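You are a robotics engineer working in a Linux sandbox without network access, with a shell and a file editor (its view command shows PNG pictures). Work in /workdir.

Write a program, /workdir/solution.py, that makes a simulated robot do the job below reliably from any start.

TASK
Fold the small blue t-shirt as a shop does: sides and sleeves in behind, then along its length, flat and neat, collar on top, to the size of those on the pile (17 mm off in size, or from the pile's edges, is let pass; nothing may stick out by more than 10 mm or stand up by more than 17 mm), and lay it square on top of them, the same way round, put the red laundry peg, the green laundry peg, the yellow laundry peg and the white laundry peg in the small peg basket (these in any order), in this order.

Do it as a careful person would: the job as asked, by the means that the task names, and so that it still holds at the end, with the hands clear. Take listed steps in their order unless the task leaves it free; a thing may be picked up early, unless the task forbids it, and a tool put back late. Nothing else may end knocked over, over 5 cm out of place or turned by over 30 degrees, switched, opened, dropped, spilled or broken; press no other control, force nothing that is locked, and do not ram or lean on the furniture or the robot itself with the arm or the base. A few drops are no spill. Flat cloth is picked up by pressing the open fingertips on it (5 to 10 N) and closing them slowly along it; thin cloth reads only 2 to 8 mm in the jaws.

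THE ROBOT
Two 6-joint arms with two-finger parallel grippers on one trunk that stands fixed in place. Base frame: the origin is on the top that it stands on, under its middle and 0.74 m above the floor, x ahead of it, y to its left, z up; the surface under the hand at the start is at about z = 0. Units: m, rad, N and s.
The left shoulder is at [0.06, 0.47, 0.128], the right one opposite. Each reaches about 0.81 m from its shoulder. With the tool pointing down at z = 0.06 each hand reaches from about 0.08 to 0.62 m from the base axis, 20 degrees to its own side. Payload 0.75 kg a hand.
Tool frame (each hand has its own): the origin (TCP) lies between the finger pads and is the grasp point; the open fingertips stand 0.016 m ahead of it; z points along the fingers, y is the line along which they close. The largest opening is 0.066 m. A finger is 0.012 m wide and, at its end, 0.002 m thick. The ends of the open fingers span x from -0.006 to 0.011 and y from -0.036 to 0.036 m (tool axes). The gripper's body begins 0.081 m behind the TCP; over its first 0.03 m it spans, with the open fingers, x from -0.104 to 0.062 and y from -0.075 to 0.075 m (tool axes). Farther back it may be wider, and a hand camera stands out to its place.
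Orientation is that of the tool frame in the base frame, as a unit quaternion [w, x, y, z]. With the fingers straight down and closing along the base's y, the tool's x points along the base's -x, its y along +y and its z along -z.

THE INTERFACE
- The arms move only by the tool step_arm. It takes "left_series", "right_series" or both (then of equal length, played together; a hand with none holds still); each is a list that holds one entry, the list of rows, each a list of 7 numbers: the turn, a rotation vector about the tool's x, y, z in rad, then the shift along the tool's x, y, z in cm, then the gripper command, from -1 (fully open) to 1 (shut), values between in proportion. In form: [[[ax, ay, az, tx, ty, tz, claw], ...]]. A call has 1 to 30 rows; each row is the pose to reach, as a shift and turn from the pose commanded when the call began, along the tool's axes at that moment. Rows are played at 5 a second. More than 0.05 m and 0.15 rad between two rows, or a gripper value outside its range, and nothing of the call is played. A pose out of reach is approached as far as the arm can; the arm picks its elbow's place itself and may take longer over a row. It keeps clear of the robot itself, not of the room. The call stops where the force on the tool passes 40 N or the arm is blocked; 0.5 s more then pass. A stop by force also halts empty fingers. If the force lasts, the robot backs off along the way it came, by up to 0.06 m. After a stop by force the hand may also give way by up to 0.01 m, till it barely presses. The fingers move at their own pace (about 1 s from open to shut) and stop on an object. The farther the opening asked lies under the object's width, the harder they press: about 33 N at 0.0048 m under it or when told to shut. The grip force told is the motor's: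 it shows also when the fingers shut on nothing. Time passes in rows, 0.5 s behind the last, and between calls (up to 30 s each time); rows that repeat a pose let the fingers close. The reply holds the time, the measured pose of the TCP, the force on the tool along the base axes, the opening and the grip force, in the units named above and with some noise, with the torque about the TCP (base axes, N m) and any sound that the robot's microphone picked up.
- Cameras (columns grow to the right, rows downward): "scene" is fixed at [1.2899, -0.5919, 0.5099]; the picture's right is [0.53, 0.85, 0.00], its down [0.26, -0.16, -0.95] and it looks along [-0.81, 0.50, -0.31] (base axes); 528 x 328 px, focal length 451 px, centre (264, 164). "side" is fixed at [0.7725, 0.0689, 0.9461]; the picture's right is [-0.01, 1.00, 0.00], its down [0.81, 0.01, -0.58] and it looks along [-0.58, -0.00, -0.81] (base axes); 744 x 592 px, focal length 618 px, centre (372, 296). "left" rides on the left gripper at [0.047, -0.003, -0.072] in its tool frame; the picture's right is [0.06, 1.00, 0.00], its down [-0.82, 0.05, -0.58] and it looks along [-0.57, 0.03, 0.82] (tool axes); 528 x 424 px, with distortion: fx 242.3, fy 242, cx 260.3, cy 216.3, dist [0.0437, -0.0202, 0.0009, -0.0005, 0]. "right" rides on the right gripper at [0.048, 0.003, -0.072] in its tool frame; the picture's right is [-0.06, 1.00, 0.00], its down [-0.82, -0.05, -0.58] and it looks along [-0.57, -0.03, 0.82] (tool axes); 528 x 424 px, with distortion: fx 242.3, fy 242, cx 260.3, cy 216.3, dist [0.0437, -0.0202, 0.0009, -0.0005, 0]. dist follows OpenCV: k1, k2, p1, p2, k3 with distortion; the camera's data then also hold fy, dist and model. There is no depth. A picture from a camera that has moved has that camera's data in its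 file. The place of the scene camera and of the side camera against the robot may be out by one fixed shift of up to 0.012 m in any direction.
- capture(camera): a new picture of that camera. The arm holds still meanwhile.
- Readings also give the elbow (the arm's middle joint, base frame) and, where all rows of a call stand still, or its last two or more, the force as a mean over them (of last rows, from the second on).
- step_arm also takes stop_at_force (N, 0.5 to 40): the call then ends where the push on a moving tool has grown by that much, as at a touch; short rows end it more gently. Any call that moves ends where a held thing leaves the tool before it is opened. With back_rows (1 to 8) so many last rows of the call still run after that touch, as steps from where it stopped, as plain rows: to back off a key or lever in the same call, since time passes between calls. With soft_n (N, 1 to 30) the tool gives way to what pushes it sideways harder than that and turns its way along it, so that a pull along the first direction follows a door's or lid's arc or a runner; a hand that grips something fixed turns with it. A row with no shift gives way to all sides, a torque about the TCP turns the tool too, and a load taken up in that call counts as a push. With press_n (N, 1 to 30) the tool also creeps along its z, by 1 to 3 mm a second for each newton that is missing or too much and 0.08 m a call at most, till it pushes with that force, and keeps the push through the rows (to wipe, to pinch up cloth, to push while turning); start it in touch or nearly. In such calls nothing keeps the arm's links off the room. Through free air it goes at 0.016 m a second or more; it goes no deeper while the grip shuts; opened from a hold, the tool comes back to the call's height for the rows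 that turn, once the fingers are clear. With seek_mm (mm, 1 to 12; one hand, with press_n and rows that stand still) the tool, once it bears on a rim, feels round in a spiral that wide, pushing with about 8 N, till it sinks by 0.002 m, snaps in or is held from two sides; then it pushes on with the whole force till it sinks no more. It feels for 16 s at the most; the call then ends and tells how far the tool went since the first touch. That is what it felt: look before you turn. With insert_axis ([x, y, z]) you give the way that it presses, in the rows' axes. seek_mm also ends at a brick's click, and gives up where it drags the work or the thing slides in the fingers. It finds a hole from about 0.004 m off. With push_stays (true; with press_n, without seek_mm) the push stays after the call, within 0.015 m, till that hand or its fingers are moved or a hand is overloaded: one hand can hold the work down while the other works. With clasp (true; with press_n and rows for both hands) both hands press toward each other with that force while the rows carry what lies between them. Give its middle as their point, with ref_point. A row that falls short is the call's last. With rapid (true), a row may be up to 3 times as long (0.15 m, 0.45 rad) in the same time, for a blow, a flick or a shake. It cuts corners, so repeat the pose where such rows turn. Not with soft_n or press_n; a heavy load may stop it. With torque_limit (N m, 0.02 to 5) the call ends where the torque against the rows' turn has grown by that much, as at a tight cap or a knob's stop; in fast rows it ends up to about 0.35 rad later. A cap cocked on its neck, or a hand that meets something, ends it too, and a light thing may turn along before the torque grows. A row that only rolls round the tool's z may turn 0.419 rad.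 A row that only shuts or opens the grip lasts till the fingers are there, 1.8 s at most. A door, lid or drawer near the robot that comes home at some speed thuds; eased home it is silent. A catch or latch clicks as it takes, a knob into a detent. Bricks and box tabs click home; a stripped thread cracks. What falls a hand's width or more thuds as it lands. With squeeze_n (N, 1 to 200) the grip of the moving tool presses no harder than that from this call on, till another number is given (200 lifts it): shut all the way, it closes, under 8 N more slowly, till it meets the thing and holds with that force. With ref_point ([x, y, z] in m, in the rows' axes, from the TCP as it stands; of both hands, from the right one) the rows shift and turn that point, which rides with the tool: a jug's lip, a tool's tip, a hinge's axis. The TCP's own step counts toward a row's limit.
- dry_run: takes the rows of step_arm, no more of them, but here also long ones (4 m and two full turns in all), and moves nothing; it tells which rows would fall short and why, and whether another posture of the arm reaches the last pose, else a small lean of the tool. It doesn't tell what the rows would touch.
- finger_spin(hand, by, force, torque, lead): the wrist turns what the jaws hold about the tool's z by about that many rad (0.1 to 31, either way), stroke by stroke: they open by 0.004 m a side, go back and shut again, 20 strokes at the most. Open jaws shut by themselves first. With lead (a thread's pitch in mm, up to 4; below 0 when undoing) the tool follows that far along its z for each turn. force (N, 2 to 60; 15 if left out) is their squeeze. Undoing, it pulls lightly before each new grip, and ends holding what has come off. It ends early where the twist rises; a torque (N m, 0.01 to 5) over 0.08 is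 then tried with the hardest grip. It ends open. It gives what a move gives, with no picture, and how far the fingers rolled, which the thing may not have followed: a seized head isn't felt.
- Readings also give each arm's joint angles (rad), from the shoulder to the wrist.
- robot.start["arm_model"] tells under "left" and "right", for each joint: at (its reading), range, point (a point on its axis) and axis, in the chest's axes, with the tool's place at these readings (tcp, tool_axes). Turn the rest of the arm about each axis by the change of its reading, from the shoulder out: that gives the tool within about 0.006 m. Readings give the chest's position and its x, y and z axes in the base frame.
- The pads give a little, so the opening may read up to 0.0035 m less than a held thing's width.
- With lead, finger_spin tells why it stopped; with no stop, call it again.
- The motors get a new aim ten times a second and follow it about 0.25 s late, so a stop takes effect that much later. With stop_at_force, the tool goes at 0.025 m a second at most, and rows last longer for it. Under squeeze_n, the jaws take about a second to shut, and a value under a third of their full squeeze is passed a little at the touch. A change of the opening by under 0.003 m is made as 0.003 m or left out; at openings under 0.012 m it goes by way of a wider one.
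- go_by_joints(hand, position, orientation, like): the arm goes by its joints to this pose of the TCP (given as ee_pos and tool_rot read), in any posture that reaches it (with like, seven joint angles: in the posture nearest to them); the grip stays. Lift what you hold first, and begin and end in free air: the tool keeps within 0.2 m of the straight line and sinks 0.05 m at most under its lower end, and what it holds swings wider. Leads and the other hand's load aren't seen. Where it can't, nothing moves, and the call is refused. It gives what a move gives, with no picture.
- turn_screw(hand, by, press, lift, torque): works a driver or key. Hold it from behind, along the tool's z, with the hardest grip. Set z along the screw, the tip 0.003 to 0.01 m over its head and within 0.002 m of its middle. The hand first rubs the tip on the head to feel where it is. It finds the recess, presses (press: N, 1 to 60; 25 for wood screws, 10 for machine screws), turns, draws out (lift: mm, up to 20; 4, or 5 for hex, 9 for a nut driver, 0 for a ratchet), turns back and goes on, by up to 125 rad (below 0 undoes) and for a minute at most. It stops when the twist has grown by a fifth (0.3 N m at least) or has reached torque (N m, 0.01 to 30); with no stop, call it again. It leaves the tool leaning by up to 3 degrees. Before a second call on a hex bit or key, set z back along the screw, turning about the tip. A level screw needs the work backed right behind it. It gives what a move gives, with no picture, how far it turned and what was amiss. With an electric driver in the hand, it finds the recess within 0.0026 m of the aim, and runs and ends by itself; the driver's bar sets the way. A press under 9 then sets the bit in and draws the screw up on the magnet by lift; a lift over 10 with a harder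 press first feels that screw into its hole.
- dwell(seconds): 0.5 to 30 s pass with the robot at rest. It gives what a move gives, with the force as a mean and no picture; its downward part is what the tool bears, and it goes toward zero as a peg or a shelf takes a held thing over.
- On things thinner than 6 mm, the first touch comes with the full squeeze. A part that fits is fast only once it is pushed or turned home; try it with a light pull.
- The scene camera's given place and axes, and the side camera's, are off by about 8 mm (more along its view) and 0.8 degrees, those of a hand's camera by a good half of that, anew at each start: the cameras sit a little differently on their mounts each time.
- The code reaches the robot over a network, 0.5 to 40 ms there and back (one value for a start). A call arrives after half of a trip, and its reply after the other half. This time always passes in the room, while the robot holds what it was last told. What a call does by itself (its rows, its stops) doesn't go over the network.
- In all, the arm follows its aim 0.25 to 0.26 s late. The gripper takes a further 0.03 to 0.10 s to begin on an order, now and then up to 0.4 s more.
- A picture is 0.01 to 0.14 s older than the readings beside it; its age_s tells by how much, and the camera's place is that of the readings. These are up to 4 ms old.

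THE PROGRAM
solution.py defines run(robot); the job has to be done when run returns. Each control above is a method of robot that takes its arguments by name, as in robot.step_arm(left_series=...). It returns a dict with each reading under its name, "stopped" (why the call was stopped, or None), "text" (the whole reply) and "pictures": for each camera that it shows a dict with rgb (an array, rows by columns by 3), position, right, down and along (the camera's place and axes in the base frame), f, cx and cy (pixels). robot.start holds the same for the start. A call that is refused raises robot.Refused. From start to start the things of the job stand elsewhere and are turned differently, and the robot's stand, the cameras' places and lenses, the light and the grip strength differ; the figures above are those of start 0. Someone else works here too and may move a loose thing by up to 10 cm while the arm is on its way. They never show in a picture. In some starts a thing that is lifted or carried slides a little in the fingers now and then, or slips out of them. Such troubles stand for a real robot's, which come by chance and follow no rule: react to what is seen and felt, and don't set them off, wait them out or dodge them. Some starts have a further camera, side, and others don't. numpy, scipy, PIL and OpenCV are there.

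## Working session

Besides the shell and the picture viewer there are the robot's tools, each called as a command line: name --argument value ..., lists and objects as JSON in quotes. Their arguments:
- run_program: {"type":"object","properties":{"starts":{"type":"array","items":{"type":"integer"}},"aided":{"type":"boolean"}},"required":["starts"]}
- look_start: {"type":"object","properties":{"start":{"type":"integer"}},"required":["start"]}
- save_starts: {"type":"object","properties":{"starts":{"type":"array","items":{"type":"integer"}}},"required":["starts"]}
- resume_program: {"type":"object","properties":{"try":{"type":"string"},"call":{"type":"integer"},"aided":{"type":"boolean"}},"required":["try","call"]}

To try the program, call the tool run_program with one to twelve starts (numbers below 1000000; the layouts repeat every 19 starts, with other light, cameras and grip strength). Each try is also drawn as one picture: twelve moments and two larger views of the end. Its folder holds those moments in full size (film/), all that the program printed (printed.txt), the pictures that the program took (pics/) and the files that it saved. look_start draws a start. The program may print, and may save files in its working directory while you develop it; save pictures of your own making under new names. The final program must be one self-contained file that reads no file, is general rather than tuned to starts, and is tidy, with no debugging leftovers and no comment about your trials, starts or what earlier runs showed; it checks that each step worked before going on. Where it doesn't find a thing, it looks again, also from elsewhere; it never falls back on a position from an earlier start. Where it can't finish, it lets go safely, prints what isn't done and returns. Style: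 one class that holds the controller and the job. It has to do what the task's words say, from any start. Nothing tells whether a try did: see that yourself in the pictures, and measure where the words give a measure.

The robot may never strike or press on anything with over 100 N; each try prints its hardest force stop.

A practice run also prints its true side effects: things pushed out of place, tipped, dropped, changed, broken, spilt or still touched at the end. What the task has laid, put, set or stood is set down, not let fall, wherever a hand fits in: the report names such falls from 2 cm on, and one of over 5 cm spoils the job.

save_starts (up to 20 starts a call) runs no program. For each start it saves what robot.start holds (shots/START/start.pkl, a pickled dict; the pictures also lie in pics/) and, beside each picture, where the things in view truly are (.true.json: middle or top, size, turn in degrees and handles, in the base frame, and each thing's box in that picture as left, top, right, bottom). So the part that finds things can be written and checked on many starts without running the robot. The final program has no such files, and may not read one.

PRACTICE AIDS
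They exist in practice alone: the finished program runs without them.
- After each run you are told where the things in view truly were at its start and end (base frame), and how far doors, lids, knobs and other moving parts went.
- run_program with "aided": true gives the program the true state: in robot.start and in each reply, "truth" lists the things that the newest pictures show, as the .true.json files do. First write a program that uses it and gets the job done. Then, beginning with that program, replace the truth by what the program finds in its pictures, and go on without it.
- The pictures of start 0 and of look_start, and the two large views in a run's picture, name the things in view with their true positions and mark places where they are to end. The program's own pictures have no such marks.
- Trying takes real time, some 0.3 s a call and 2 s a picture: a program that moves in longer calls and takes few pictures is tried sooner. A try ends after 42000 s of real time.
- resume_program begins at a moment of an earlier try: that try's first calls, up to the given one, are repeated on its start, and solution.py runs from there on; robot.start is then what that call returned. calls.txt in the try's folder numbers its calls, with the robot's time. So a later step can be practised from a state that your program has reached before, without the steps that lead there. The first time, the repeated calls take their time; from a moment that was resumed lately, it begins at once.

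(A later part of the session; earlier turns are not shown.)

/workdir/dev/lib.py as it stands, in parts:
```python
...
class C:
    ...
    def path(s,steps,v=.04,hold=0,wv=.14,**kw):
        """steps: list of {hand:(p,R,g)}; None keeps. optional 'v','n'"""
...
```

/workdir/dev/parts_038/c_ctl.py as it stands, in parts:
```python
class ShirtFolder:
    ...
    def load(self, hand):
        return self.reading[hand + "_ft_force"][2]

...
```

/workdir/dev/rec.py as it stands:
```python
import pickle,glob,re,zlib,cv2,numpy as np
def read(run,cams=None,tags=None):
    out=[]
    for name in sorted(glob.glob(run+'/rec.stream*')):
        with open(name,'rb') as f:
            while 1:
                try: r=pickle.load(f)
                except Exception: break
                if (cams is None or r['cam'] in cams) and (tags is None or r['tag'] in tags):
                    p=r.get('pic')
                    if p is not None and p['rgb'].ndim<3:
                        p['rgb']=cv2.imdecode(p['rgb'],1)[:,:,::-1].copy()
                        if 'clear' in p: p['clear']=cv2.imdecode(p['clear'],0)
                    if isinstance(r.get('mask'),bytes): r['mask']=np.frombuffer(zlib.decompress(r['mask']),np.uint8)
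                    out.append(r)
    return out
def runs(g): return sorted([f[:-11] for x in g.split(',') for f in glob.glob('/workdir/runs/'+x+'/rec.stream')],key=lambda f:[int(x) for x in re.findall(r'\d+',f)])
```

```bash
cd /workdir && sed -n 1121,1690p dev/core.py
```

```text
        self.check_grip(RIGHT)
        self.follow({RIGHT: (place,), "rows": 2}, {RIGHT: (None, None, 0.04)},
                    {RIGHT: (place + at(0.02 * outward, 0.08),)}, trimmed=True)
        self.basket = goal
        self.locate_basket()
        if np.linalg.norm(self.basket - goal) > 0.025:
            raise Hitch("the basket is not where it should be")

    def return_basket(self):
        self.move_basket(self.basket_home)

    def locate_pegs(self, colours):
        """The pegs' places and headings, from more viewpoints until all are found."""
        views, pegs = self.survey(), {}
        self.stand_by(LEFT)
        for spot in (None, (0.35, -0.3), (0.3, -0.05), (0.1, -0.2), (0.38, -0.47)):
            if spot:
                views = [self.peek(RIGHT, np.array(spot), 0.28)]
            picture = mosaic(views, PEG_TOP)
            region = self.table & (MAP_Y < 0.25) & ~near((0, 0), 0.07) & ~grown(is_yellow(picture) & (MAP_Y > 0.15), 0.02)
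            for colour in colours:
                pegs[colour] = pegs.get(colour) or find_peg(picture, colour, region)
            if all(pegs.values()):
                return pegs
        raise Hitch("not all pegs are in view")

    def pick_peg(self, colour, spot, angle):
        """Take a peg that was last seen at a spot; tells its heading in the fingers."""
        own = bearing(RIGHT, spot)
        view = self.peek(RIGHT, spot, 0.13, own + wrap(angle - own, 180))
        found = find_peg(mosaic([view], PEG_TOP), colour, near(spot, 0.06))
        if not found:
            raise Hitch(f"the {colour} peg is no longer there")
        spot, angle = found
        p, rot = peg_pose(spot, angle)
        self.follow({RIGHT: (p + 0.03 * UP, rot, 0.036)}, hold=1)
        self.note_miss([RIGHT])
        self.follow({RIGHT: (p,), "speed": 0.015}, {RIGHT: (None, None, 0)}, {RIGHT: (p + 0.022 * UP,), "rows": 2}, trimmed=True)
        if not 0.006 < self.width(RIGHT) < 0.026:
            raise Hitch(f"the {colour} peg is not in the fingers")
        return angle

    def set_peg_down(self, held, spot, angle, floor, over):
        """Carry the held peg at the height `over` and lay it on a floor at a spot and heading."""
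        p, rot = self.aim[RIGHT]
        place, turned = at(spot, p[2] - 0.02 + floor), turned_to(spot, rot, angle - held)
        self.follow({RIGHT: (at(p, over),)}, {RIGHT: (at(spot, over), turned)}, speed=0.04, hold=1)
        self.check_grip(RIGHT)
        self.note_miss([RIGHT])
        self.follow({RIGHT: (place,), "speed": 0.02}, {RIGHT: (None,)}, {RIGHT: (None, None, self.width(RIGHT) + 0.012)},
                    {RIGHT: (at(spot, 0.09),)}, trimmed=True)

    def clear_pegs(self):
        """Lay the pegs aside that lie where the shirt is to be spread."""
        for _ in range(3):
            pegs = self.locate_pegs(PEG_COLOURS)
            in_the_way = [c for c in sorted(pegs, key=lambda c: pegs[c][0][1]) if bar(*pegs[c])[:, 1].max() > PEG_LIMIT]
            if not in_the_way:
                return
            for colour in in_the_way:
                place = free_place([bar(*peg) for c, peg in pegs.items() if c != colour], self.front)
                self.set_peg_down(self.pick_peg(colour, *pegs[colour]), *place, floor=0, over=0.028)
                pegs[colour] = place
        raise Hitch("pegs are still in the way")

    def pegs_outside(self):
        """The colours of the pegs that are not seen in the basket."""
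        picture = mosaic([self.locate_basket()], PEG_TOP + BASKET_FLOOR)
        return [colour for colour in PEG_COLOURS if not find_peg(picture, colour, near(self.basket, 0.06), WICKER)]

    def stow_pegs(self):
        for colour, peg in self.locate_pegs(self.pegs_outside()).items():
            spot = self.basket + (0.024 * (list(PEG_COLOURS).index(colour) - 1.5), 0)
            self.set_peg_down(self.pick_peg(colour, *peg), spot, 90, floor=BASKET_FLOOR, over=0.07)
            if colour in self.pegs_outside():
                raise Hitch(f"the {colour} peg is not in the basket")

    def make_room(self):
        self.attempt(self.locate_pile)
        self.middle_y = min(0, corners(self.pile, PILE_SIZE)[:, 1].min() - 0.25)
        self.attempt(self.move_basket, BASKET_PARK)
        self.attempt(self.clear_pegs)

    # ------------------------------------------------------------- the pile

    def locate_pile(self):
        """Find the pile's frame: its first axis runs from the collar to the fold."""
        spot, angle = (np.array([0.3, 0.45]), 0) if self.pile is None else (self.pile[2], heading(self.pile[0]))
        z, test = (PILE_TOP + 0.013, is_blue) if self.stacked else (PILE_EDGE, is_yellow)
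        for aside in (0, 0, -0.2, 0.3):
            mask = silhouette(self.inspect(spot, z, [(0.03, 0), (-0.03, 0)]), z, test, near(spot, 0.3))
            if area(mask) < 0.005:
                spot = spot + (0, aside)
                continue
            middle = box_of(points_of(mask), angle)[0][2]
            if 0.03 < area(mask) < 0.06 and np.linalg.norm(middle - spot) < 0.045:
                self.pile = rectangle_of(points_of(mask), angle)[0]
                return
            spot = middle
        raise Hitch("the pile is not in full view")

    def push_pile(self, goal, way, steer):
        """Slide the pile toward a goal with the open fingertips against its side. They are kept
        just clear of the table, as higher up they would shift the upper shirts alone."""
        frames, point = push_plan(self.pile, goal, way, steer)
        for aside in np.outer(0.018 * np.array([0, -1, 1, -2, 2, -3, 3]), rotated(way, 90)):
            options = [(hand, pushing_poses(hand, frames, point + aside, way, flip)) for hand in HANDS for flip in (0, 180)]
            hand, poses = max(options, key=lambda option: len(option[1]))
            if len(poses) > 2:
                break
        else:
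            raise Hitch("the pile's side is out of reach")
        (start, rot), floor = poses[0], 0.002
        self.travel({h: (*risen(h, start, rot), FULL_OPENING) if h == hand else viewpoint(h, *STAND_BY) for h in HANDS}, hold=0)
        if start[0] < self.front - 0.03:
            self.touch_down({hand: poses[0]}, FULL_OPENING, 7)
            floor = min(self.pose(hand)[0][2] - start[2], 0.004)
        else:
            self.follow({hand: (start + 0.045 * UP, rot)}, {hand: (start + 0.016 * UP,)}, hold=1)
            self.note_miss([hand])
        poses = [(p + (floor + PUSH_CLEARANCE) * UP, rot) for p, rot in poses]
        self.follow({hand: (poses[0][0] + 0.002 * UP,)}, trimmed=True)
        for share in (0.25, 0.5):
            self.follow({hand: (poses[0][0] + share * (poses[1][0] - poses[0][0]),), "rows": 2}, hold=1, trimmed=True)
            self.note_miss([hand])
        for pose, frame in zip(poses[1:], frames):
            if self.pose(hand)[0][2] > self.aim[hand][0][2] + PUSH_RISE:
                break
            self.follow({hand: pose}, speed=0.016, trimmed=True)
            self.note_miss([hand])
            self.pile = frame
        self.follow(self.moved([hand], at(-0.02 * way @ self.pile[:2], 0.004)), trimmed=True)
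        self.follow({hand: risen(hand, *self.aim[hand])}, trimmed=True)

    def move_pile(self, goal, leeway, steer=0):
        """Push the pile till it is within `leeway` of a goal: along it, across it and in degrees."""
        for _ in range(12):
            miss = np.r_[local(goal, self.pile[2]), wrap(heading(self.pile[0]) - heading(goal[0]))]
            off = abs(miss) > leeway
            if not off.any():
                return
            axis = int(off[1] or not off[0])
            self.push_pile(goal, -np.copysign(1, miss[axis]) * np.eye(2)[axis], axis * steer)
            self.locate_pile()
        raise Hitch("the pile does not come to its place")

    # ---------------------------------------------------- spreading the shirt

    def see_shirt(self, z=0.004):
        views = self.survey()
        mask = silhouette(views, z, is_blue, self.table & (MAP_X[:, None] > -0.1))
        if area(mask) < 0.01:
            views += [self.peek(h, np.array([0.25, 0.3 * SIDE[h]]), 0.3) for h in HANDS]
            mask = silhouette(views[2:], z, is_blue, self.table)
        if area(mask) < 0.01:
            raise Hitch("the shirt is not in view")
        return views, mask

    def grip_at(self, hand, spot, side, leeway, turn=0):
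        """A grip for `pinch` that leaves the wrist room for a turn, or None where none fits."""
        fingers = spot + np.outer([-0.3, 1], 0.03 * side)
        if fingers[:, 0].max() > self.front - 0.004 or (abs(local(self.pile, fingers)) < PILE_SIZE / 2 + 0.015).all(1).any():
            return None
        own = bearing(hand, spot)
        yaw = own + wrap(heading(side) + 90 - own + turn / 2, 180) - turn / 2
        pose = level_pose(hand, spot, yaw, leeway) or level_pose(hand, spot, yaw + 180, leeway)
        return pose and (*pose, side)

    def hold_at(self, spots, sides, turn):
        """Grips for both hands at two spots that lie side by side along y after a turn, or None."""
        order = np.argsort([-rotated(spot, turn)[1] for spot in spots])
        grips = {h: self.grip_at(h, spots[i], sides[i], 55, turn) for h, i in zip(HANDS, order)}
        return grips if abs(turn) < 105 and all(grips.values()) else None

    def end_hold(self, points):
        """A hold at the two ends of cloth that lies drawn out: grips, span and shift, or None."""
        frame, size = box_of(points, 90)
        tips, sides = np.array([tip_toward(points, way) for way in (frame[0], -frame[0])]).transpose(1, 0, 2)
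        spots = tips - (BITE + self.deeper) * sides
        grips = size[0] > 0.38 and self.hold_at(spots, sides, wrap(90 - heading(spots[0] - spots[1])))
        return grips and (grips, min(np.linalg.norm(spots[0] - spots[1]) + 0.015, 0.465 - 2 * self.deeper), 0)

    def tips_hold(self, points):
        """A hold on cloth that has been laid out doubled, at the tip that it hung from and at a free one."""
        first = tip_toward(points, direction(-125))
        for second in front_tips(points)[:6]:
            tips, sides = np.array([first, second]).transpose(1, 0, 2)
            spots = tips - (BITE + self.deeper) * sides
            span = np.linalg.norm(spots[0] - spots[1])
            grips = span > 0.25 and self.hold_at(spots, sides, wrap(90 - heading(spots[1] - spots[0])))
            if grips:
                return grips, np.clip(span + 0.01, 0.28, 0.44), 0
        return None

    def corner_holds(self, frame, misses, points, face_up):
        """The holds at the hem or at a side whose corners lie free, best first:
        whether the shirt would end print down, the hold's kind, and the hold."""
        options, middle, bite = [], on(frame, SHIRT_LENGTH / 2, 0), BITE + self.deeper
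        for marks, tips, sides in free_corners(frame, misses, points):
            spots, line = tips - bite * sides, unit(tips[0] - tips[1])
            span = np.linalg.norm(marks[0] - marks[1]) - bite * (sides[0] - sides[1]) @ line
            for turn in wrap(np.array([90, -90]) - heading(line)):
                grips, inward = self.hold_at(spots, sides, turn), rotated(middle - spots.mean(0), turn)
                if grips:
                    options.append(((inward[0] < 0) == face_up, "side" if marks[1, 0] else "hem", (grips, span, -inward[1]), abs(turn)))
        return [option[:3] for option in sorted(options, key=lambda option: (option[0], option[1], option[3]))]

    def fold_line_hold(self, frame, outs):
        """A hold on the fold line of one of these sides. Laid out by it, the shirt
        turns over, and that side comes to lie on what was its underside."""
        for out in sorted(outs, key=lambda v: -v[0]):
            spots, turn = on(frame, FOLD_GRIPS, np.zeros(2)) + np.outer(FOLD_LINES, out), -heading(out)
            grips = self.hold_at(spots, (0.5 * out, 0.5 * out), turn)
            if grips:
                grips = {h: (p, rot, np.zeros(2)) for h, (p, rot, _) in grips.items()}
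                return grips, np.ptp(FOLD_GRIPS) + 0.004, -0.015 * rotated(frame[0], turn)[1]
        return None

    def lay_out(self, span, shift, end, top):
        """Lift the cloth by both grips, hang it beyond the table's front edge and draw it in over
        that edge, which smooths it. The grips end `span` apart at x = `end`, `shift` off the middle."""
        left, right = (self.aim[h][0][:2] for h in HANDS)
        start, angle, y = (left + right) / 2, 90 + wrap(heading(left - right) - 90), max(self.middle_y + shift, -0.085)
        twist = {h: attitude(self.aim[h][1])[0] - angle for h in HANDS}

        def both(xy, z, lean=0, share=1):
            line = angle + share * (90 - angle)
            return {h: easy_pose(h, at(xy + SIDE[h] * span / 2 * direction(line), z), line + twist[h], (lean, 0)) for h in HANDS}

        hang, out = np.array([0.42, y]), np.array([self.front + 0.07, y])
        self.follow(*(both(start + f * (hang - start), z, 0, share)
                      for f, z, share in ((0.05, 0.12, 0.05), (0.3, 0.28, 0.4), (0.65, top - 0.03, 0.72), (1, top, 1))))
        self.check_grip(*HANDS)
        self.follow(both(out - (0.01, 0), top - 0.01), {**both(out, top - 0.03), "rows": 3}, both(out, 0.25), both(out, 0.10),
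                    both(out - (0.09, 0), 0.04, 20), both((end + 0.045, y), 0.025, 28), both((end, y), 0.007, 33))
        self.check_grip(*HANDS)
        self.release(HANDS, np.array([-1.0, 0]))

    def hang_out(self, hand, grip):
        """Lift the cloth by one grip and lay it down at full length."""
        self.stand_by(LEFT if hand == RIGHT else RIGHT)
        self.pinch({hand: grip})
        top, end = np.array([0.19, 0.10]), (0.385, -0.315) if hand == RIGHT else (0.30, -0.15)
        roll = wrap(attitude(grip[1])[0] - bearing(hand, grip[0]))
        way = [at(grip[0], 0.15), at((grip[0][:2] + top) / 2, 0.38), at(top, 0.51), at(top, 0.51),
               *(at(top + f * (end - top), z) for f, z in ((0.15, 0.44), (0.5, 0.24), (0.85, 0.05), (1, 0.012)))]
        self.follow(*({hand: easy_pose(hand, p, bearing(hand, p) + roll)} for p in way))
        self.check_grip(hand)
        self.release([hand], unit(end - top))

    def tip_hold(self, points, drawn_out):
        """A hand and its grip on one tip of the cloth, if possible on one that has not been held."""
        heaped = box_of(points, 90)[1][0] < 0.3
        tips = [] if heaped or drawn_out else front_tips(points)
        tips += [tip_toward(points, direction(turn + (-90 if heaped else 100))) for turn in (0, -30, 30, -60, 60, 180)]
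        for hand in (RIGHT, LEFT):
            for tip, side in tips:
                grip = self.grip_at(hand, tip - (BITE + self.deeper) * side, side, 60)
                if grip:
                    return hand, grip
        raise Hitch("no tip of the cloth is within reach")

    def next_hold(self, mask, face_up, history):
        """The kind of hold that brings the shirt on from how it lies, and the hold; None if it has to be hung anew."""
< truncated lines 265-290 >
...        try:
                if kind == "tip":
                    self.hang_out(*self.tip_hold(points_of(mask), history[-1] == "tip"))
                elif kind == "fold":
                    self.pinch(hold[0], 0.052)
                    self.lay_out(*hold[1:], min(0.125, self.front - 0.355), 0.38)
                else:
                    self.pinch(hold[0])
                    self.lay_out(*hold[1:], 0.082, 0.39 if kind == "ends" else 0.46)
                history.append(kind)
            except Hitch as hitch:
                print(f"spread_shirt: {hitch}")
                self.let_go()
        raise Spoilt("the shirt does not come flat")

    # ------------------------------------------------------ folding the shirt

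    def fold_second_side(self):
        """Carry the hem corner and the sleeve of the open side over the back."""
        mask = self.see_shirt()[1]
        points, frame = points_of(mask), half_folded(mask, self.front, 1.4)
        if frame is None:
            raise Spoilt("the first side is not folded flat")
        self.collar, out, bite = frame[0], frame[1], BITE + self.deeper
        folded = local(frame, np.array([edge_toward(points, on(frame, s, 0), -out) for s in np.linspace(0.04, 0.36, 9)]))
        crease = np.polyfit(*folded.T, 1) + (np.diff(CREASE_GAPS)[0] / SHIRT_LENGTH, CREASE_GAPS[0])
        hem = edge_toward(points, on(frame, 0.02, 0.13), -frame[0])
        sleeve = tip_toward(points[local(frame, points)[:, 0] > 0.28], out)[0]
        spots = sorted([edge_toward(points, hem + 0.016 * frame[0], out) - bite * out, sleeve - bite * out], key=lambda xy: -xy[1])
        grips = {h: self.grip_at(h, spot, out, 20) for h, spot in zip(HANDS, spots)}
        if not all(grips.values()):
            raise Spoilt("the open side is out of reach")
        self.pinch(grips)

        def swung(angle, lean, rise=0.0, slack=0.0):
            step = {}
            for h, spot in zip(HANDS, spots):
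                (s, t), (cos, sin) = local(frame, spot), direction(angle)
                radius = t - np.polyval(crease, s)
                p = at(spot + (radius * (cos - 1) + slack) * out, 0.008 + rise + 0.85 * radius * sin)
                step[h] = easy_pose(h, p, attitude(grips[h][1])[0], lean * out)
            return step

        self.follow(swung(30, 0, slack=-0.005), swung(60, 5, slack=-0.005), swung(90, 12), swung(120, 22),
                    swung(150, 32, 0.004, 0.005), swung(180, 38, 0.008, 0.008), speed=0.03, trimmed=True)
        self.check_grip(*HANDS)
        self.release(HANDS, -out)

    def see_strip(self):
        """The frame of the shirt with both sides folded in."""
        points = points_of(self.see_shirt(0.008)[1])
        frame, size = box_of(points, heading(self.collar))
        if not (0.39 < size[0] < 0.46 and 0.163 < size[1] < 0.207):
            raise Spoilt("the sides are not folded in neatly")
        frame = midline(points, frame, np.linspace(-0.18, 0.16, 15))
        self.collar = frame[0]
        hem = np.median([edge_toward(points, on(frame, 0, t), -frame[0]) @ frame[0] for t in (-0.06, -0.04, 0.04, 0.06)])
        frame[2] += (hem - frame[2] @ frame[0]) * frame[0]
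        return frame

    def turn_strip(self):
        """Press on both ends of the half-folded shirt and slide it round till its hem lies at the mast."""
        goal = np.array([np.clip(self.front - 0.455, 0.054, 0.075), 0])
        for _ in range(4):
            frame = self.see_strip()
            turn = -heading(frame[0])
            if abs(turn) < 6 and (abs(frame[2] - goal) < (0.012, 0.018)).all():
                return frame
            spots = on(frame, TURN_GRIPS, np.zeros(2))
            hands = (RIGHT, LEFT) if frame[0][1] > 0 else (LEFT, RIGHT)
            grips = {h: self.grip_at(h, spot, 0.4 * frame[1], 40, turn) for h, spot in zip(hands, spots)}
            if not all(grips.values()):
                raise Spoilt("the folded shirt is out of reach")
            self.touch_down({h: grip[:2] for h, grip in grips.items()}, 0.024, 6)
            start, end = spots.mean(0), goal + (np.mean(TURN_GRIPS), 0)
            steps = []
            for f in np.linspace(0.1, 1, 10):
                middle = start + (end - start) * (min(1, 1.6 * f), f * f) + (0.02 * np.sin(np.pi * f) * abs(turn) / 90, 0)
                steps.append({h: easy_pose(h, at(middle + rotated(spot - start, f * turn), self.aim[h][0][2]), attitude(grips[h][1])[0] + f * turn)
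                              for h, spot in zip(hands, spots)})
            self.collar = direction(heading(frame[0]) + turn / 2)
            self.follow(*steps, speed=0.02, trimmed=True, press_n=4)
            self.collar = direction(0)
            self.follow(self.moved(HANDS, 0.09 * UP), trimmed=True)
            for h in HANDS:
                self.resync(h)
        raise Hitch("the shirt does not lie straight")

    def fold_length(self):
        """Carry the shoulders over onto the hem."""
        frame = self.attempt(self.turn_strip)
        angle = heading(frame[0])

        def both(s, z, lean=0, t=SHOULDER_GRIP[1]):
            tip = Rot.from_rotvec(-lean * at(direction(angle + 90), 0), degrees=True)
            return {h: (at(on(frame, s, t * SIDE[h]), z), tip * tool(angle - 90 * SIDE[h], 28 * direction(angle - 90 * SIDE[h]))) for h in HANDS}

        held = min(SHOULDER_GRIP[0], self.front - 0.03 - frame[2][0])
        self.travel(both(0.33, 0.2, t=0.13), hold=0)
        self.pinch({h: (p, rot, np.zeros(2)) for h, (p, rot) in both(held, 0).items()}, 0.036)
        pulled = held + np.clip(self.front - 0.368, 0.098, 0.116) - frame[2][0]
        end = pulled - 2 * held + 2 * (SHIRT_LENGTH - PILE_SIZE[0]) - LENGTH_SLACK
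        last = np.interp(on(frame, end, 0)[0], (0.09, 0.11, 0.16), (18, 25, 38))
        arc = ((0.065, 0.08, 0.4), (0.22, 0.12, 0.65), (0.475, 0.13, 0.9), (0.755, 0.10, 1), (0.91, 0.06, 1), (1, 0.028, 1))
        self.follow({**both(pulled, 0.035, 8), "speed": 0.025}, *(both(pulled + f * (end - pulled), z, share * last) for f, z, share in arc),
                    speed=0.03, trimmed=True)
        self.check_grip(*HANDS)
        self.follow(self.moved(HANDS, 0.002 * UP, 0.022), {**both(end - 0.022, 0.05, last, 0.08), "rows": 2},
                    both(end - 0.022, 0.12, last, 0.12), both(0.16, 0.22, 10, 0.2), trimmed=True)
        self.collar = -frame[0]

    def see_packet(self, spot, floor=0.0):
        """Look closely at the folded shirt, which lies at the height `floor`."""
        views = self.inspect(spot, floor + 0.02)
        mask = silhouette(views, floor + 0.015, is_blue, near(spot, 0.22))
        if area(mask) < 0.02:
            raise Spoilt("the folded shirt is not where it was laid")
        packet = measure_packet(views, mask, floor, heading(-self.collar))
        if (abs(packet.size - PILE_SIZE) > 0.025).any():
            raise Spoilt("the folded shirt is not of the pile's size")
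        self.collar = -packet.frame[0]
        return packet

    def press_down(self, p, angle):
        """Press on a point with the fingertips of the nearer hand, set one behind the other along an angle."""
        hand, other = HANDS if p[1] > -0.02 else HANDS[::-1]
        self.stand_by(other)
        self.touch_down({hand: easy_pose(hand, p, angle - 90 * SIDE[hand])}, 0.024, 8)
        self.follow({hand: (None,)}, hold=2, trimmed=True)
        self.follow(self.moved([hand], 0.07 * UP), trimmed=True)

    def smooth(self, spot, floor):
        """Press down what stands up on the folded shirt, and tell how it lies then."""
        packet = self.see_packet(spot, floor)
        for _ in range(3):
            heights, limit = packet.heights.copy(), min(np.nanmedian(packet.heights) + 0.011, floor + 0.034)
            if np.nanmax(heights) < limit:
                break
            for _ in range(3):
                if np.nanmax(heights) > limit:
                    bump = points_of(largest(heights > np.nanmax(heights) - 0.002)).mean(0)
                    self.press_down(at(bump, floor + 0.012), heading(packet.frame[0]))
                    heights[near(bump, 0.035)] = np.nan
            packet = self.see_packet(packet.frame[2], floor)
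        return packet

    # ----------------------------------------------------- stacking the shirt

    def fetch_pile(self, packet):
        """Push the pile round in front of the folded shirt, where both hands reach it."""
        self.locate_pile()
        if self.pile_home is None:
            self.pile_home = self.pile
        nearest = on(packet.frame, packet.size[0] / 2, 0)[0] + PILE_SIZE[0] / 2 + 0.02
        x = np.clip(self.front - 0.075, nearest, nearest + 0.01)
        if self.pile[2][1] > 0.1:
            self.move_pile(frame_of((x + 0.004, 0.235), 0), (0.016, 0.03, 12))
        self.move_pile(frame_of((x, packet.frame[2][1]), 0), (0.03, 0.014, 6), steer=5)

    def return_pile(self):
        """Push the pile back to where it stood, but clear of the arm's foot.
        It comes in from the front, as no hand gets behind it there."""
        if self.pile_home is None:
            return
        middle, angle = self.pile_home[2], heading(self.pile_home[0])
        foot = SHOULDER[LEFT][:2]
        room = np.linalg.norm(np.maximum(abs(local(self.pile_home, foot)) - PILE_SIZE / 2, 0)) - FOOT_RADIUS
        home = frame_of(middle + np.clip(0.025 - room, 0, 0.015) * unit(middle - foot), angle)
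        self.locate_pile()
        if self.pile[2][1] < 0.15:
            self.move_pile(frame_of((self.pile[2][0] - 0.03, 0.18), 0), (0.15, 0.035, 10), steer=18)
            self.move_pile(frame_of((self.pile[2][0], 0.26), 0), (0.15, 0.03, 10))
        lane = np.clip(middle[0] + 0.03, 0.345, 0.365)
        for y in (max(middle[1] - 0.05, 0.44), 0.28, 0.44):
            if self.pile[2][0] > 0.385:
                self.move_pile(frame_of((lane, y), 0), (0.15, 0.03, 12), steer=25)
        if self.pile[2][1] < middle[1] - 0.12:
            self.move_pile(frame_of((lane, middle[1] - 0.07), 0), (0.15, 0.03, 12), steer=15)
        self.move_pile(frame_of(on(home, 0.015, 0), angle), (0.15, 0.012, 20))
        self.move_pile(home, (0.016, 0.016, 12))

    def lay_on_pile(self, spot):
        """Scoop up both sides of the folded shirt near its fold, and draw it up onto the pile.
        The inner fingers pin the layers while the outer ones sweep in under them."""
        packet = self.see_packet(spot)
        start, bite, felt = packet.frame, SCOOP + self.deeper / 2, {}

        def jaws(frame, opening, z, shut=False):
            lean = min(SCOOP_LEAN, np.degrees(np.arcsin(min(SCOOP_PIN / opening, 1)))) if z < 0.01 else SCOOP_LEAN
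            (wide, high), step = opening / 2 * direction(lean), {}
            for h, (s, t) in packet.holds.items():
                p = at(on(frame, s, t + SIDE[h] * (wide - bite)), z + high + felt.get(h, 0))
                step[h] = (p, tool(heading(frame[0]), -lean * SIDE[h] * frame[1]), 0 if shut else opening)
            return step

        def set_down(frame, floor):
            z = floor + 0.012
            self.follow({**jaws(frame, 0.008, z, True), "rows": 3}, jaws(frame, 0.016, z),
                        {**jaws(frame, 0.064, z), "rows": 5, "ramp": True}, trimmed=True)
            self.follow({h: (self.aim[h][0] + at(0.02 * SIDE[h] * frame[1], 0.09),) for h in HANDS}, trimmed=True)

        self.touch_down({h: pose[:2] for h, pose in jaws(start, 0.05, 0).items()}, 0.05, 8)
        felt = {h: self.aim[h][0][2] - pose[0][2] for h, pose in jaws(start, 0.05, 0).items()}
        self.follow(*({**jaws(start, opening, 0), "rows": 2, "ramp": True} for opening in (0.038, 0.028, 0.02, 0.014)),
                    jaws(start, 0.008, 0.001, True), {**jaws(start, 0.008, 0.02, True), "rows": 2}, trimmed=True)
        felt = {}
        if min(map(self.width, HANDS)) < ALL_LAYERS and self.deeper < 2 * DEEPER:
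            self.deeper += DEEPER
            set_down(start, 0)
            raise Hitch("the fingers do not hold all layers")
        self.check_grip(*HANDS)
        goal = frame_of(on(self.pile, DRAG_LAG, 0), heading(self.pile[0]) - DRAG_SKEW)
        shares, heights = zip((0, 0.07), (0.12, 0.105), (0.3, 0.115), (0.5, 0.115), (0.7, 0.10), (0.85, 0.08), (0.95, 0.068))
        way = steady_turn(start, goal[2] - start[2], wrap(heading(goal[0]) - heading(start[0])), shares)
        self.follow(*(jaws(frame, 0.008, z, True) for frame, z in zip(way, heights)), speed=0.018, hold=1, trimmed=True)
        self.check_grip(*HANDS)
        self.note_miss(HANDS)
        set_down(goal, PILE_TOP)
        self.collar, self.stacked = -goal[0], True

    def clear_pile(self):
        """Take off the pile what lies on it of the shirt."""
        self.stacked = False
        points = points_of(self.see_shirt(PILE_TOP)[1])
        above = points[(abs(local(self.pile, points)) < PILE_SIZE / 2 - 0.025).all(1)]
        if len(above):
            spot = above[np.argmin(np.linalg.norm(above - above.mean(0), axis=1))]
            self.hang_out(RIGHT, (*easy_pose(RIGHT, at(spot, PILE_TOP + 0.004)), np.zeros(2)))

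    def make_neat(self, spot, pile=None):
        """Smooth the folded shirt, on the table or on the pile, and check it."""
        packet = self.attempt(self.smooth, spot, 0 if pile is None else PILE_TOP)
        faults = faults_of(packet, pile)
        if faults:
            raise Spoilt(faults)
        return packet

    def fold_and_stack(self):
        """One round, from however the shirt lies till it lies neatly on the pile."""
        if self.pile_home is not None and self.pile[2][1] < self.pile_home[2][1] - 0.04:
            self.attempt(self.clear_pile)
            self.attempt(self.return_pile)
        self.spread_shirt()
        self.attempt(self.fold_second_side)
        self.attempt(self.fold_length)
        packet = self.make_neat(np.array([0.18, 0]))
        self.attempt(self.fetch_pile, packet)
        self.attempt(self.lay_on_pile, packet.frame[2])
        self.make_neat(self.pile[2], self.pile)

    def do_job(self):
        try:
            self.attempt(self.calibrate)
            self.make_room()
        except Hitch:
            print("Not done: the table is not cleared, the shirt is not folded, and the pegs are not in the basket.")
            return
        steps = [("the shirt does not lie neatly folded on the pile", self.fold_and_stack, MOST_ROUNDS),
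                 ("the pile is not back in its place", self.return_pile, 4),
                 ("the basket is not back in its place", self.return_basket, 4),
                 ("not all pegs are in the basket", self.stow_pegs, 6)]
        for failure, step, tries in steps:
            try:
                self.attempt(step, tries=tries, afresh=True)
            except Hitch:
                print(f"Not done: {failure}.")
        with suppress(Hitch):
            self.travel({h: viewpoint(h, *STAND_BY) for h in HANDS})


def run(robot):
    ShirtFolder(robot).do_job()
```

```bash
cd /workdir && sed -n 826,858p dev/core.py; echo ......; sed -n 1382,1412p dev/core.py; cat dev/devx.py | head -90; for i in 150 153 161 151 156 158; do echo == $i; cat runs/038_start$i/printed.txt | cut -c1-900; grep '^!!' runs/038_start$i/log.txt | cut -c1-200; done
```

```text
class ShirtFolder:
    """Drives the two arms and does the job with them."""

    def __init__(self, robot):
        self.robot = robot
        self.reading = dict(robot.start)
        self.errors = {h: np.zeros(12) for h in HANDS}
        self.friction = {h: FRICTION for h in HANDS}
        self.sag = {h: SAG for h in HANDS}
        self.opening = {h: self.width(h) for h in HANDS}
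        self.sent, self.aim, self.trim, self.joints, self.slack = {}, {}, {}, {}, {}
        self.gains, self.clear, self.deeper = {}, {}, 0
        self.front = self.table = self.middle_y = self.collar = None
        self.pile = self.pile_home = self.basket = self.basket_home = None
        self.stacked = False
        for hand in HANDS:
            self.resync(hand)

    # ------------------------------------------------------------- readings

    def call(self, name, **arguments):
        try:
            reply = getattr(self.robot, name)(**arguments)
        except self.robot.Refused as refusal:
            raise Hitch(f"{name} was refused ({refusal})") from refusal
        self.reading.update(reply)
        return reply

    def read_pose(self, hand):
        w, x, y, z = self.reading[hand + "_tool_rot"]
        rot = Rot.from_quat([x, y, z, w])
        return self.reading[hand + "_ee_pos"] + FINGERTIP * rot.apply(UP), rot

......

    def next_hold(self, mask, face_up, history):
        """The kind of hold that brings the shirt on from how it lies, and the hold; None if it has to be hung anew."""
        points, options = points_of(mask), []
        if area(mask) > 0.075:
            frame, misses = fit_outline(mask, OUTLINE, BODY, self.front)
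            flat = agreement(misses, BODY) > 0.84 and area(mask) > 0.128
            if flat or set(history[-2:]) - {"hem", "side"}:
                options = [(kind, hold) for down, kind, hold in self.corner_holds(frame, misses, points, face_up) if not (flat and down)]
            if flat:
                options.insert(0 if face_up else len(options), ("fold", self.fold_line_hold(frame, (frame[1], -frame[1]))))
        if history[-1] == "tip":
            options.append(("ends", self.end_hold(points)))
        if history[-1] == "ends":
            options.append(("tips", self.tips_hold(points)))
        return next((option for option in options if option[1]), ("tip", None))

    def spread_shirt(self):
        """Work the shirt flat, till it lies print down with its first side folded in."""
        history = [None]
        for _ in range(MOST_MOVES):
            views, mask = self.see_shirt()
            face_up = len(print_on(views, mask, 0.004)) > 60
            frame = half_folded(mask, self.front) if history[-1] == "fold" else None
            if frame is not None and not face_up:
                return
            hold = frame is not None and self.fold_line_hold(frame, [frame[1]])
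            kind, hold = ("fold", hold) if hold else self.next_hold(mask, face_up, history)
            try:
                if kind == "tip":
                    self.hang_out(*self.tip_hold(points_of(mask), history[-1] == "tip"))
"""development wrapper: logging, recording, truth"""
import zlib,sys,os,re,time,pickle,traceback
sys.path.insert(0,'/workdir/dev')
import core
from core import *
np.set_printoptions(precision=3,suppress=True,linewidth=200)
def mm(v): return str(np.round(np.asarray(v,float)*1000).astype(int).tolist()).replace(', ',',')
SNAP_AFTER=('lay_out','hang_out','fold_second_side','turn_strip','fold_length','lay_on_pile','fetch_pile','return_pile','smooth','clear_pile','make_room','stow_pegs','let_go','square_up')
TRACE=SNAP_AFTER+('calibrate','locate_pile','move_basket','clear_pegs','locate_pegs','pick_peg','set_peg_down','spread_shirt','next_hold','fold_line_hold','see_strip','see_packet','pinch','locate_basket','push_pile')
class Dev(ShirtFolder):
    def __init__(s,robot):
        s.out=sys.stdout; sys.stdout=open('log.txt','w',buffering=1); s.f=open('rec.stream','wb')
        s.T={}; s.n=0; s.count={}; s.side='side' in robot.start.get('pictures',{}); s.t0=time.time(); s.story=[]
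        m=re.search(r'(\d+)_start(\d+)',os.getcwd()); s.runno,s.start=int(m.group(1)),int(m.group(2))
        if 'left_ee_pos' not in robot.start: robot.start.update(robot.dwell(seconds=.5)); s.n+=1
        s.note(robot.start); s.T0=dict(s.T); super().__init__(robot)
        for name in TRACE:
            if hasattr(s,name): setattr(s,name,s.traced(name,getattr(s,name)))
    def traced(s,name,f):
        def g(*a,**k):
            s.count[name]=i=s.count.get(name,0)+1
            if name not in('locate_basket',): print(f'>> {name}{i} t={s.reading.get("clock")} real={time.time()-s.t0:.0f} #{s.n}', s.brief(a) if name not in('next_hold','hang_out') else '')
            try: r=f(*a,**k)
            except Exception as e:
                print(f'!! {name}{i}: {type(e).__name__} {e}')
                if not getattr(e,'told',0): s.story.append(f'!{name}:{e}'); e.told=1; s.snap(f'x{len(s.story)}')
                raise
            if name=='locate_pile':
                y=s.T.get('folded yellow t-shirt'); print('<< pile',s.brief(s.pile),y and (mm(y['centre']),y['yaw']-90))
            if r is not None and name!='locate_basket': print(f'<< {name}{i}',s.brief(r))
            if name=='next_hold': s.story.append(r[0])
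            if name in SNAP_AFTER:
                if name not in('lay_out','hang_out','let_go'): s.story.append(name[:4])
                s.snap(f'{name}{i}')
            return r
        g.__name__=name
        return g
    def brief(s,x):
        if isinstance(x,Packet): return f'P{s.brief(x.frame)} {mm(x.size)} {s.brief(x.heights)} out{x.sticks_out*1000:.0f} {x.print_up}'
        if isinstance(x,dict): return '{'+' '.join(f'{k}:{s.brief(v)}' for k,v in x.items())+'}'
        if isinstance(x,(tuple,list)): return '('+' '.join(map(s.brief,x))+')'
        if isinstance(x,Rot): y,l=attitude(x); return f'yaw{y:.0f}lean{np.round(l).astype(int).tolist()}'
        if isinstance(x,np.ndarray) and x.shape==(len(MAP_X),len(MAP_Y)) and x.dtype!=bool: return 'heights'+mm(np.nanpercentile(x,[10,50,90,99,100]))
        if callable(x): return x.__name__
        if isinstance(x,np.ndarray): return f'frame{mm(x[2])}@{heading(x[0]):.1f}' if x.shape==(3,2) else mm(x) if x.size<8 else f'array{x.shape}'
        if isinstance(x,float): return f'{x:.3f}'
        return str(x)
    def note(s,r):
        for t in r.get('truth',[]) or []:
            if 'centre' in t: s.T[t['name']]=t
    cap=1e9; scoop=False
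    def lay_on_pile(s,*a):
        s.scoop=True
        try: return super().lay_on_pile(*a)
        finally: s.scoop=False
    def check_grip(s,*hands):
        if s.scoop:
            s.count['G']=i=s.count.get('G',0)+1
            for h in HANDS: s.put(cam='hand',tag=f'G{i}{h[0]}',pic=s.placed(s.capture(h)))
        super().check_grip(*hands)
    def call(s,name,**k):
        if time.time()-s.t0>s.cap: s.story.append('CAP'); raise TimeoutError
        t=time.time(); r=super().call(name,**k); s.note(r); s.n+=1
        if name!='capture':
            print('#%d'%s.n,name[:4],'t',r.get('clock'),'r%.0f'%(time.time()-t),r['stopped'] or '','OOR' if 'out of reach' in r['text'] else '',' '.join(a for a in k if 'series' not in a and name=='step_arm'),
              *[f"| {h[0]} {mm(s.pose(h)[0])} e{mm(s.pose(h)[0]-s.aim[h][0])} F{r[h+'_ft_force']} w{r[h+'_gripper_width']*1000:.1f}".replace(', ',',') for h in HANDS if h+'_series' in k], r.get('sound') or '')
            if r['stopped'] or 'out of reach' in r['text']: print('TEXT',r['text'][:400].replace('\n',' '))
        return r
    def put(s,**d):
        if 'pic' in d:
            p=d['pic']=dict(d['pic']); p['rgb']=cv2.imencode('.jpg',p['rgb'][:,:,::-1],[cv2.IMWRITE_JPEG_QUALITY,93,cv2.IMWRITE_JPEG_SAMPLING_FACTOR,cv2.IMWRITE_JPEG_SAMPLING_FACTOR_444])[1]
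            if 'clear' in p: p['clear']=cv2.imencode('.png',p['clear'])[1]
        if 'mask' in d: d['mask']=zlib.compress(d['mask'].tobytes())
        if s.f.tell()>35e6: s.f.close(); s.part+=1; s.f=open(f'rec.stream{s.part}','wb')
        pickle.dump(dict(d,n=s.n,truth=dict(s.T)),s.f); s.f.flush()
    part=0
    def calibrate(s):
        super().calibrate(); pickle.dump(s.state(),open('state.pkl','wb'))
    def look(s,h):
        v=super().look(h); s.put(cam='view',tag=str(s.n),pic=v); return v
    def see_shirt(s,*a,**k):
        views,mask=super().see_shirt(*a,**k); s.count['see']=i=s.count.get('see',0)+1
        s.put(cam='mask',tag=f'see{i}',mask=np.packbits(mask),views=len(views)); print(f'see{i} #{s.n} area {area(mask):.4f}'); s.snap(f'see{i}',quiet=True); return views,mask
    def snap(s,tag,quiet=False):
        c='side' if s.side else 'scene'
        s.put(cam='side',tag=tag,pic=s.call('capture',camera=c)['pictures'][c])
        t=s.T.get('small blue t-shirt')
        if not quiet: print('#%d'%s.n,'SNAP',tag,'' if not t else f"c{mm(t['centre'])} top{t.get('top_z')} open{t.get('lies_open')} oc{mm(t.get('own_corners',0))} n{t.get('neck')}".replace(', ',','))
    def inspect(s,spot,z,*a):
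        if a: return super().inspect(spot,z,*a)
== 150
p ends tips !pinch:the fingers are empty tips side side tip ends side !lay_out:the fingers are empty tip ends side side tip ends tips !pinch:the fingers are empty tips !spread_shirt:the shirt does not c | tip ends side hem fold !pinch:the move ended early (stopp tip ends side hem fold fold turn fold smoo fetc lay_ smoo retu stow t=1587.4 real=7136
!! pinch6: Hitch the fingers are empty
!! lay_out8: Hitch the fingers are empty
!! pinch19: Hitch the fingers are empty
!! spread_shirt1: Spoilt the shirt does not come flat
!! pinch25: Hitch the move ended early (stopped in row 1 (left hand): the held thing left the tool; the commanded pose is now the measured one)
== 153
ay_ smoo !something stands up, it is not sq | clea retu tip tip ends !pinch:the fingers are empty ends tips tip ends hem hem tip ends side tip ends tips !pinch:the fingers are empty tips tip ends side side !pinch:the fingers are empty !spread_shirt:the shirt does not c | side hem fold fold turn fold smoo fetc lay_ smoo retu stow t=2111.4 real=8441
!! lay_on_pile1: Hitch the fingers do not hold all layers
!! pinch11: Hitch the fingers are empty
!! pinch23: Hitch the fingers are empty
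!! pinch28: Hitch the fingers are empty
!! spread_shirt2: Spoilt the shirt does not come flat
== 161
make | tip ends hem fold fold turn fold smoo fetc lay_ smoo !something sticks out | clea retu tip tip tip tip ends tip ends side side tip ends hem fold side fold fold turn fold smoo fetc lay_ smoo retu stow t=1687.4 real=6997
== 151
!move_basket:the basket is not whe make | tip ends hem fold fold turn fold smoo fetc lay_ smoo retu stow t=961.7 real=3908
!! move_basket1: Hitch the basket is not where it should be
== 156
make | tip ends hem fold side fold fold turn fold smoo fetc !lay_on_pile:the fingers do not ho lay_ smoo retu stow t=941.4 real=4084
!! lay_on_pile1: Hitch the fingers do not hold all layers
== 158
make | tip ends hem fold fold turn !pinch:the move ended early (stopp turn fold smoo fetc lay_ smoo retu stow t=896.2 real=3593
!! pinch7: Hitch the move ended early (stopped in row 1 (right hand): the held thing left the tool; the commanded pose is now the measured one)
!! fold_length1: Hitch the move ended early (stopped in row 1 (right hand): the held thing left the tool; the commanded pose is now the measured one)
```

```bash
cd /workdir && sed -n 90,140p dev/devx.py; python3 - <<'E'
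import sys; sys.path.insert(0,'dev')
import rec as REC
for run in ['runs/038_start154','runs/038_start160']:
    R=REC.read(run,('mark',))
    t=R[-1]['truth']
    for k in t:
        if 'shirt' in k: print(t[k])
E
ls start0/pics; python3 -c "
import json,glob
for f in glob.glob('shots/*/pics/*side.true.json')[:1]:
    for t in json.load(open(f)) if isinstance(json.load(open(f)),list) else json.load(open(f))['things']:
        if 'shirt' in t['name']: print(t)
"
```

```text
        if a: return super().inspect(spot,z,*a)
        floor=z>.04; s.count['insp']=i=s.count.get('insp',0)+1; tag=('stack' if floor else 'packet')+str(i)
        s.put(cam='mark',tag=tag); v=super().inspect(spot,z); s.put(cam='mark',tag='end'); s.snap(tag,quiet=True); s.measure(tag,floor); return v
    def measure(s,tag,floor):
        t=s.T.get('small blue t-shirt'); y=s.T.get('folded yellow t-shirt'); c=s.T.get('folded cream t-shirt')
        if not t: return
        if y and floor:
            f=frame_of(y['centre'][:2],y['yaw']-90); print('ONPILE',tag,mm(local(f,np.array(t['corners'])[:,:2])),'neck',mm(local(f,np.array(t['neck'][:2]))),'top',t['top_z'],'yellow',y['centre'],y['yaw'],'cream',c and (mm(local(f,np.array(c['centre'][:2]))),c['yaw']-y['yaw']))
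        else: print('CORNERS',tag,mm(t['corners']),'top',t['top_z'])
    def attempt(s,step,*a,**k):
        if step.__name__=='fold_and_stack':
            f=step
            def fold_and_stack():
                s.story.append('|')
                try: f()
                except Spoilt as e:
                    if not getattr(e,'told',0): s.story.append(f'!{e}'); e.told=1
                    raise
            step=fold_and_stack
        return super().attempt(step,*a,**k)
    def state(s): return {k:getattr(s,k) for k in('errors','friction','sag','gains','clear','front','pile','middle_y','collar','basket','basket_home','table','pile_home')}
    def restore(s,run):
        for k,v in pickle.load(open('/workdir/runs/'+run+'/state.pkl','rb')).items(): setattr(s,k,v)
        s.aim={h:s.pose(h) for h in HANDS}
    def go(s,f):
        try: f()
        except Exception: traceback.print_exc(file=sys.stdout)
        finally:
            s.put(cam='state',tag='state',state=s.state()); s.f.close(); pickle.dump(s.state(),open('state.pkl','wb'))
            print(' '.join(x[:34] for x in s.story)[-330:],f't={s.reading.get("clock")} real={time.time()-s.t0:.0f}',file=s.out)
{'name': 'small blue t-shirt', 'centre': [0.336, 0.545, 0.055], 'corners': [[0.464, 0.575, 0.058], [0.291, 0.675, 0.043], [0.197, 0.518, 0.059], [0.386, 0.428, 0.051]], 'top_z': 0.074, 'own_corners': [[0.242, 0.556, 0.047], [0.315, 0.602, 0.048], [0.259, 0.553, 0.062], [0.347, 0.537, 0.051]], 'lies_open': 0.28, 'neck': [0.225, 0.586, 0.043]}
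{'name': 'folded yellow t-shirt', 'centre': [0.327, 0.552, 0.031], 'size': [0.189, 0.229, 0.021], 'yaw': 60.0, 'tilt': 0, 'foot_top_z': [0.021, 0.042]}
{'name': 'folded cream t-shirt', 'centre': [0.325, 0.555, 0.01], 'size': [0.189, 0.229, 0.021], 'yaw': 59.0, 'tilt': 0, 'foot_top_z': [-0.002, 0.022]}
{'name': 'small blue t-shirt', 'centre': [0.319, 0.397, 0.054], 'corners': [[0.424, 0.478, 0.05], [0.218, 0.496, 0.054], [0.198, 0.317, 0.061], [0.414, 0.309, 0.054]], 'top_z': 0.076, 'own_corners': [[0.231, 0.383, 0.051], [0.25, 0.431, 0.047], [0.251, 0.361, 0.063], [0.345, 0.366, 0.056]], 'lies_open': 0.27, 'neck': [0.198, 0.392, 0.043]}
{'name': 'folded yellow t-shirt', 'centre': [0.307, 0.398, 0.031], 'size': [0.189, 0.229, 0.021], 'yaw': 88.0, 'tilt': 0, 'foot_top_z': [0.021, 0.042]}
{'name': 'folded cream t-shirt', 'centre': [0.299, 0.399, 0.01], 'size': [0.189, 0.229, 0.021], 'yaw': 87.0, 'tilt': 0, 'foot_top_z': [-0.002, 0.022]}
000_left.json
000_left.png
000_right.json
000_right.png
000_scene.json
000_scene.png
000_side.json
000_side.png
{'name': 'small blue t-shirt', 'centre': [0.346, 0.126, 0.033], 'corners': [[0.469, 0.173, 0.002], [0.316, 0.252, 0.003], [0.258, 0.088, 0.044], [0.42, 0.044, 0.008]], 'top_z': 0.107, 'own_corners': [[0.372, 0.065, 0.002], [0.376, 0.098, 0.001], [0.297, 0.182, 0.001], [0.405, 0.067, 0.001]], 'lies_open': 0.21, 'neck': [0.335, 0.071, 0.03], 'box': [376, 319, 490, 434]}
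{'name': 'folded yellow t-shirt', 'centre': [0.359, 0.476, 0.031], 'size': [0.189, 0.229, 0.021], 'yaw': 100.0, 'tilt': 0, 'foot_top_z': [0.021, 0.042], 'box': [551, 274, 698, 393]}
{'name': 'folded cream t-shirt', 'centre': [0.348, 0.464, 0.01], 'size': [0.189, 0.229, 0.021], 'yaw': 97.0, 'tilt': 0, 'foot_top_z': [-0.002, 0.022], 'box': [545, 297, 685, 397]}
```

```bash
cd /workdir && for i in $(seq 150 161); do echo -n "$i "; grep '^ONPILE' runs/038_start$i/log.txt | tail -1 | cut -d' ' -f3-7; done; python3 dev/w.py 2>&1 | tail -3; sed -n 1,30p dev/w.py
```

```text
150 [[112,-75],[113,80],[-98,90],[-103,-81]] neck [-106,-6] top 0.074
151 [[115,78],[-90,78],[-100,-89],[114,-83]] neck [-101,-16] top 0.074
152 [[117,-79],[119,81],[-104,83],[-92,-97]] neck [-109,-7] top 0.075
153 [[113,-86],[110,82],[-118,64],[-98,-97]] neck [-105,13] top 0.075
154 [[107,88],[-93,89],[-96,-94],[113,-78]] neck [-105,-22] top 0.074
155 [[116,-89],[121,72],[-92,72],[-90,-96]] neck [-99,-19] top 0.074
156 [[110,-90],[113,87],[-90,86],[-93,-92]] neck [-105,0] top 0.076
157 [[111,-83],[113,85],[-92,103],[-103,-79]] neck [-108,-9] top 0.071
158 [[109,84],[-102,80],[-105,-91],[114,-88]] neck [-109,-25] top 0.073
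159 [[113,-84],[108,84],[-97,66],[-96,-98]] neck [-104,-25] top 0.072
160 [[114,84],[-92,95],[-106,-85],[110,-85]] neck [-109,-10] top 0.076
161 [[102,-77],[103,87],[-99,100],[-120,-68]] neck [-116,7] top 0.073
    size=int(sys.argv[1]); tags=sys.argv[3].split(','); ims=[]
             ~~~~~~~~^^^
IndexError: list index out of range
# w.py size run-glob tag:cam[:f|z<radius>],.. [cols] : crops of recorded pictures around the shirt
import sys;sys.path.insert(0,'/workdir/dev')
from v import *
import pickle,re,rec as REC
size=int(sys.argv[1]); tags=sys.argv[3].split(','); ims=[]
runs=REC.runs(sys.argv[2])
for f in runs:
    rec=REC.read(f,('side','img'),[t.split(':')[0] for t in tags])
    for t in tags:
        tag,*m=t.split(':'); cam='side'; r=[r for r in rec if r['tag']==tag and r['cam']==cam]
        if not r: ims.append(np.zeros((size,size,3),np.uint8)); continue
        p=r[-1]['pic']; T=r[-1]['truth'].get('small blue t-shirt'); c=np.array(T['centre'] if T else [.29,0,0.])
        rad=float(m[0][1:]) if m and m[0][0]=='z' else .27
        if m and m[0]=='p': c=np.array((r[-1]['truth'].get('folded yellow t-shirt') or {'centre':[.3,.42,.04]})['centre']); rad=.18
        if m and m[0]=='f': i=cv2.resize(p['rgb'],(size,size*p['rgb'].shape[0]//p['rgb'].shape[1]),interpolation=cv2.INTER_AREA)
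        else:
            if cam=='img':
                if not m: c=np.array([.29,0]); rad=.3
                u=np.array([(c[1]+.66)/.0015,(c[0]+.2)/.0015]); rr=rad/.0015
            else: u=project(p,c); rr=rad*p['f']/np.linalg.norm(c-p['position'])
            k=size/(2*rr); src=cv2.GaussianBlur(p['rgb'],(0,0),.35/k) if k<.8 else p['rgb']
            i=cv2.warpAffine(src,np.array([[k,0,size/2-k*u[0]],[0,k,size/2-k*u[1]]]),(size,size),flags=cv2.INTER_CUBIC)
        i=i[:,:,::-1].copy(); cv2.putText(i,f[14:].replace('start','')+' '+tag,(3,14),0,.45,(0,0,255),1); ims.append(i)
mont(ims,int(sys.argv[4]) if len(sys.argv)>4 else len(tags),'/workdir/dev/a.png')
```

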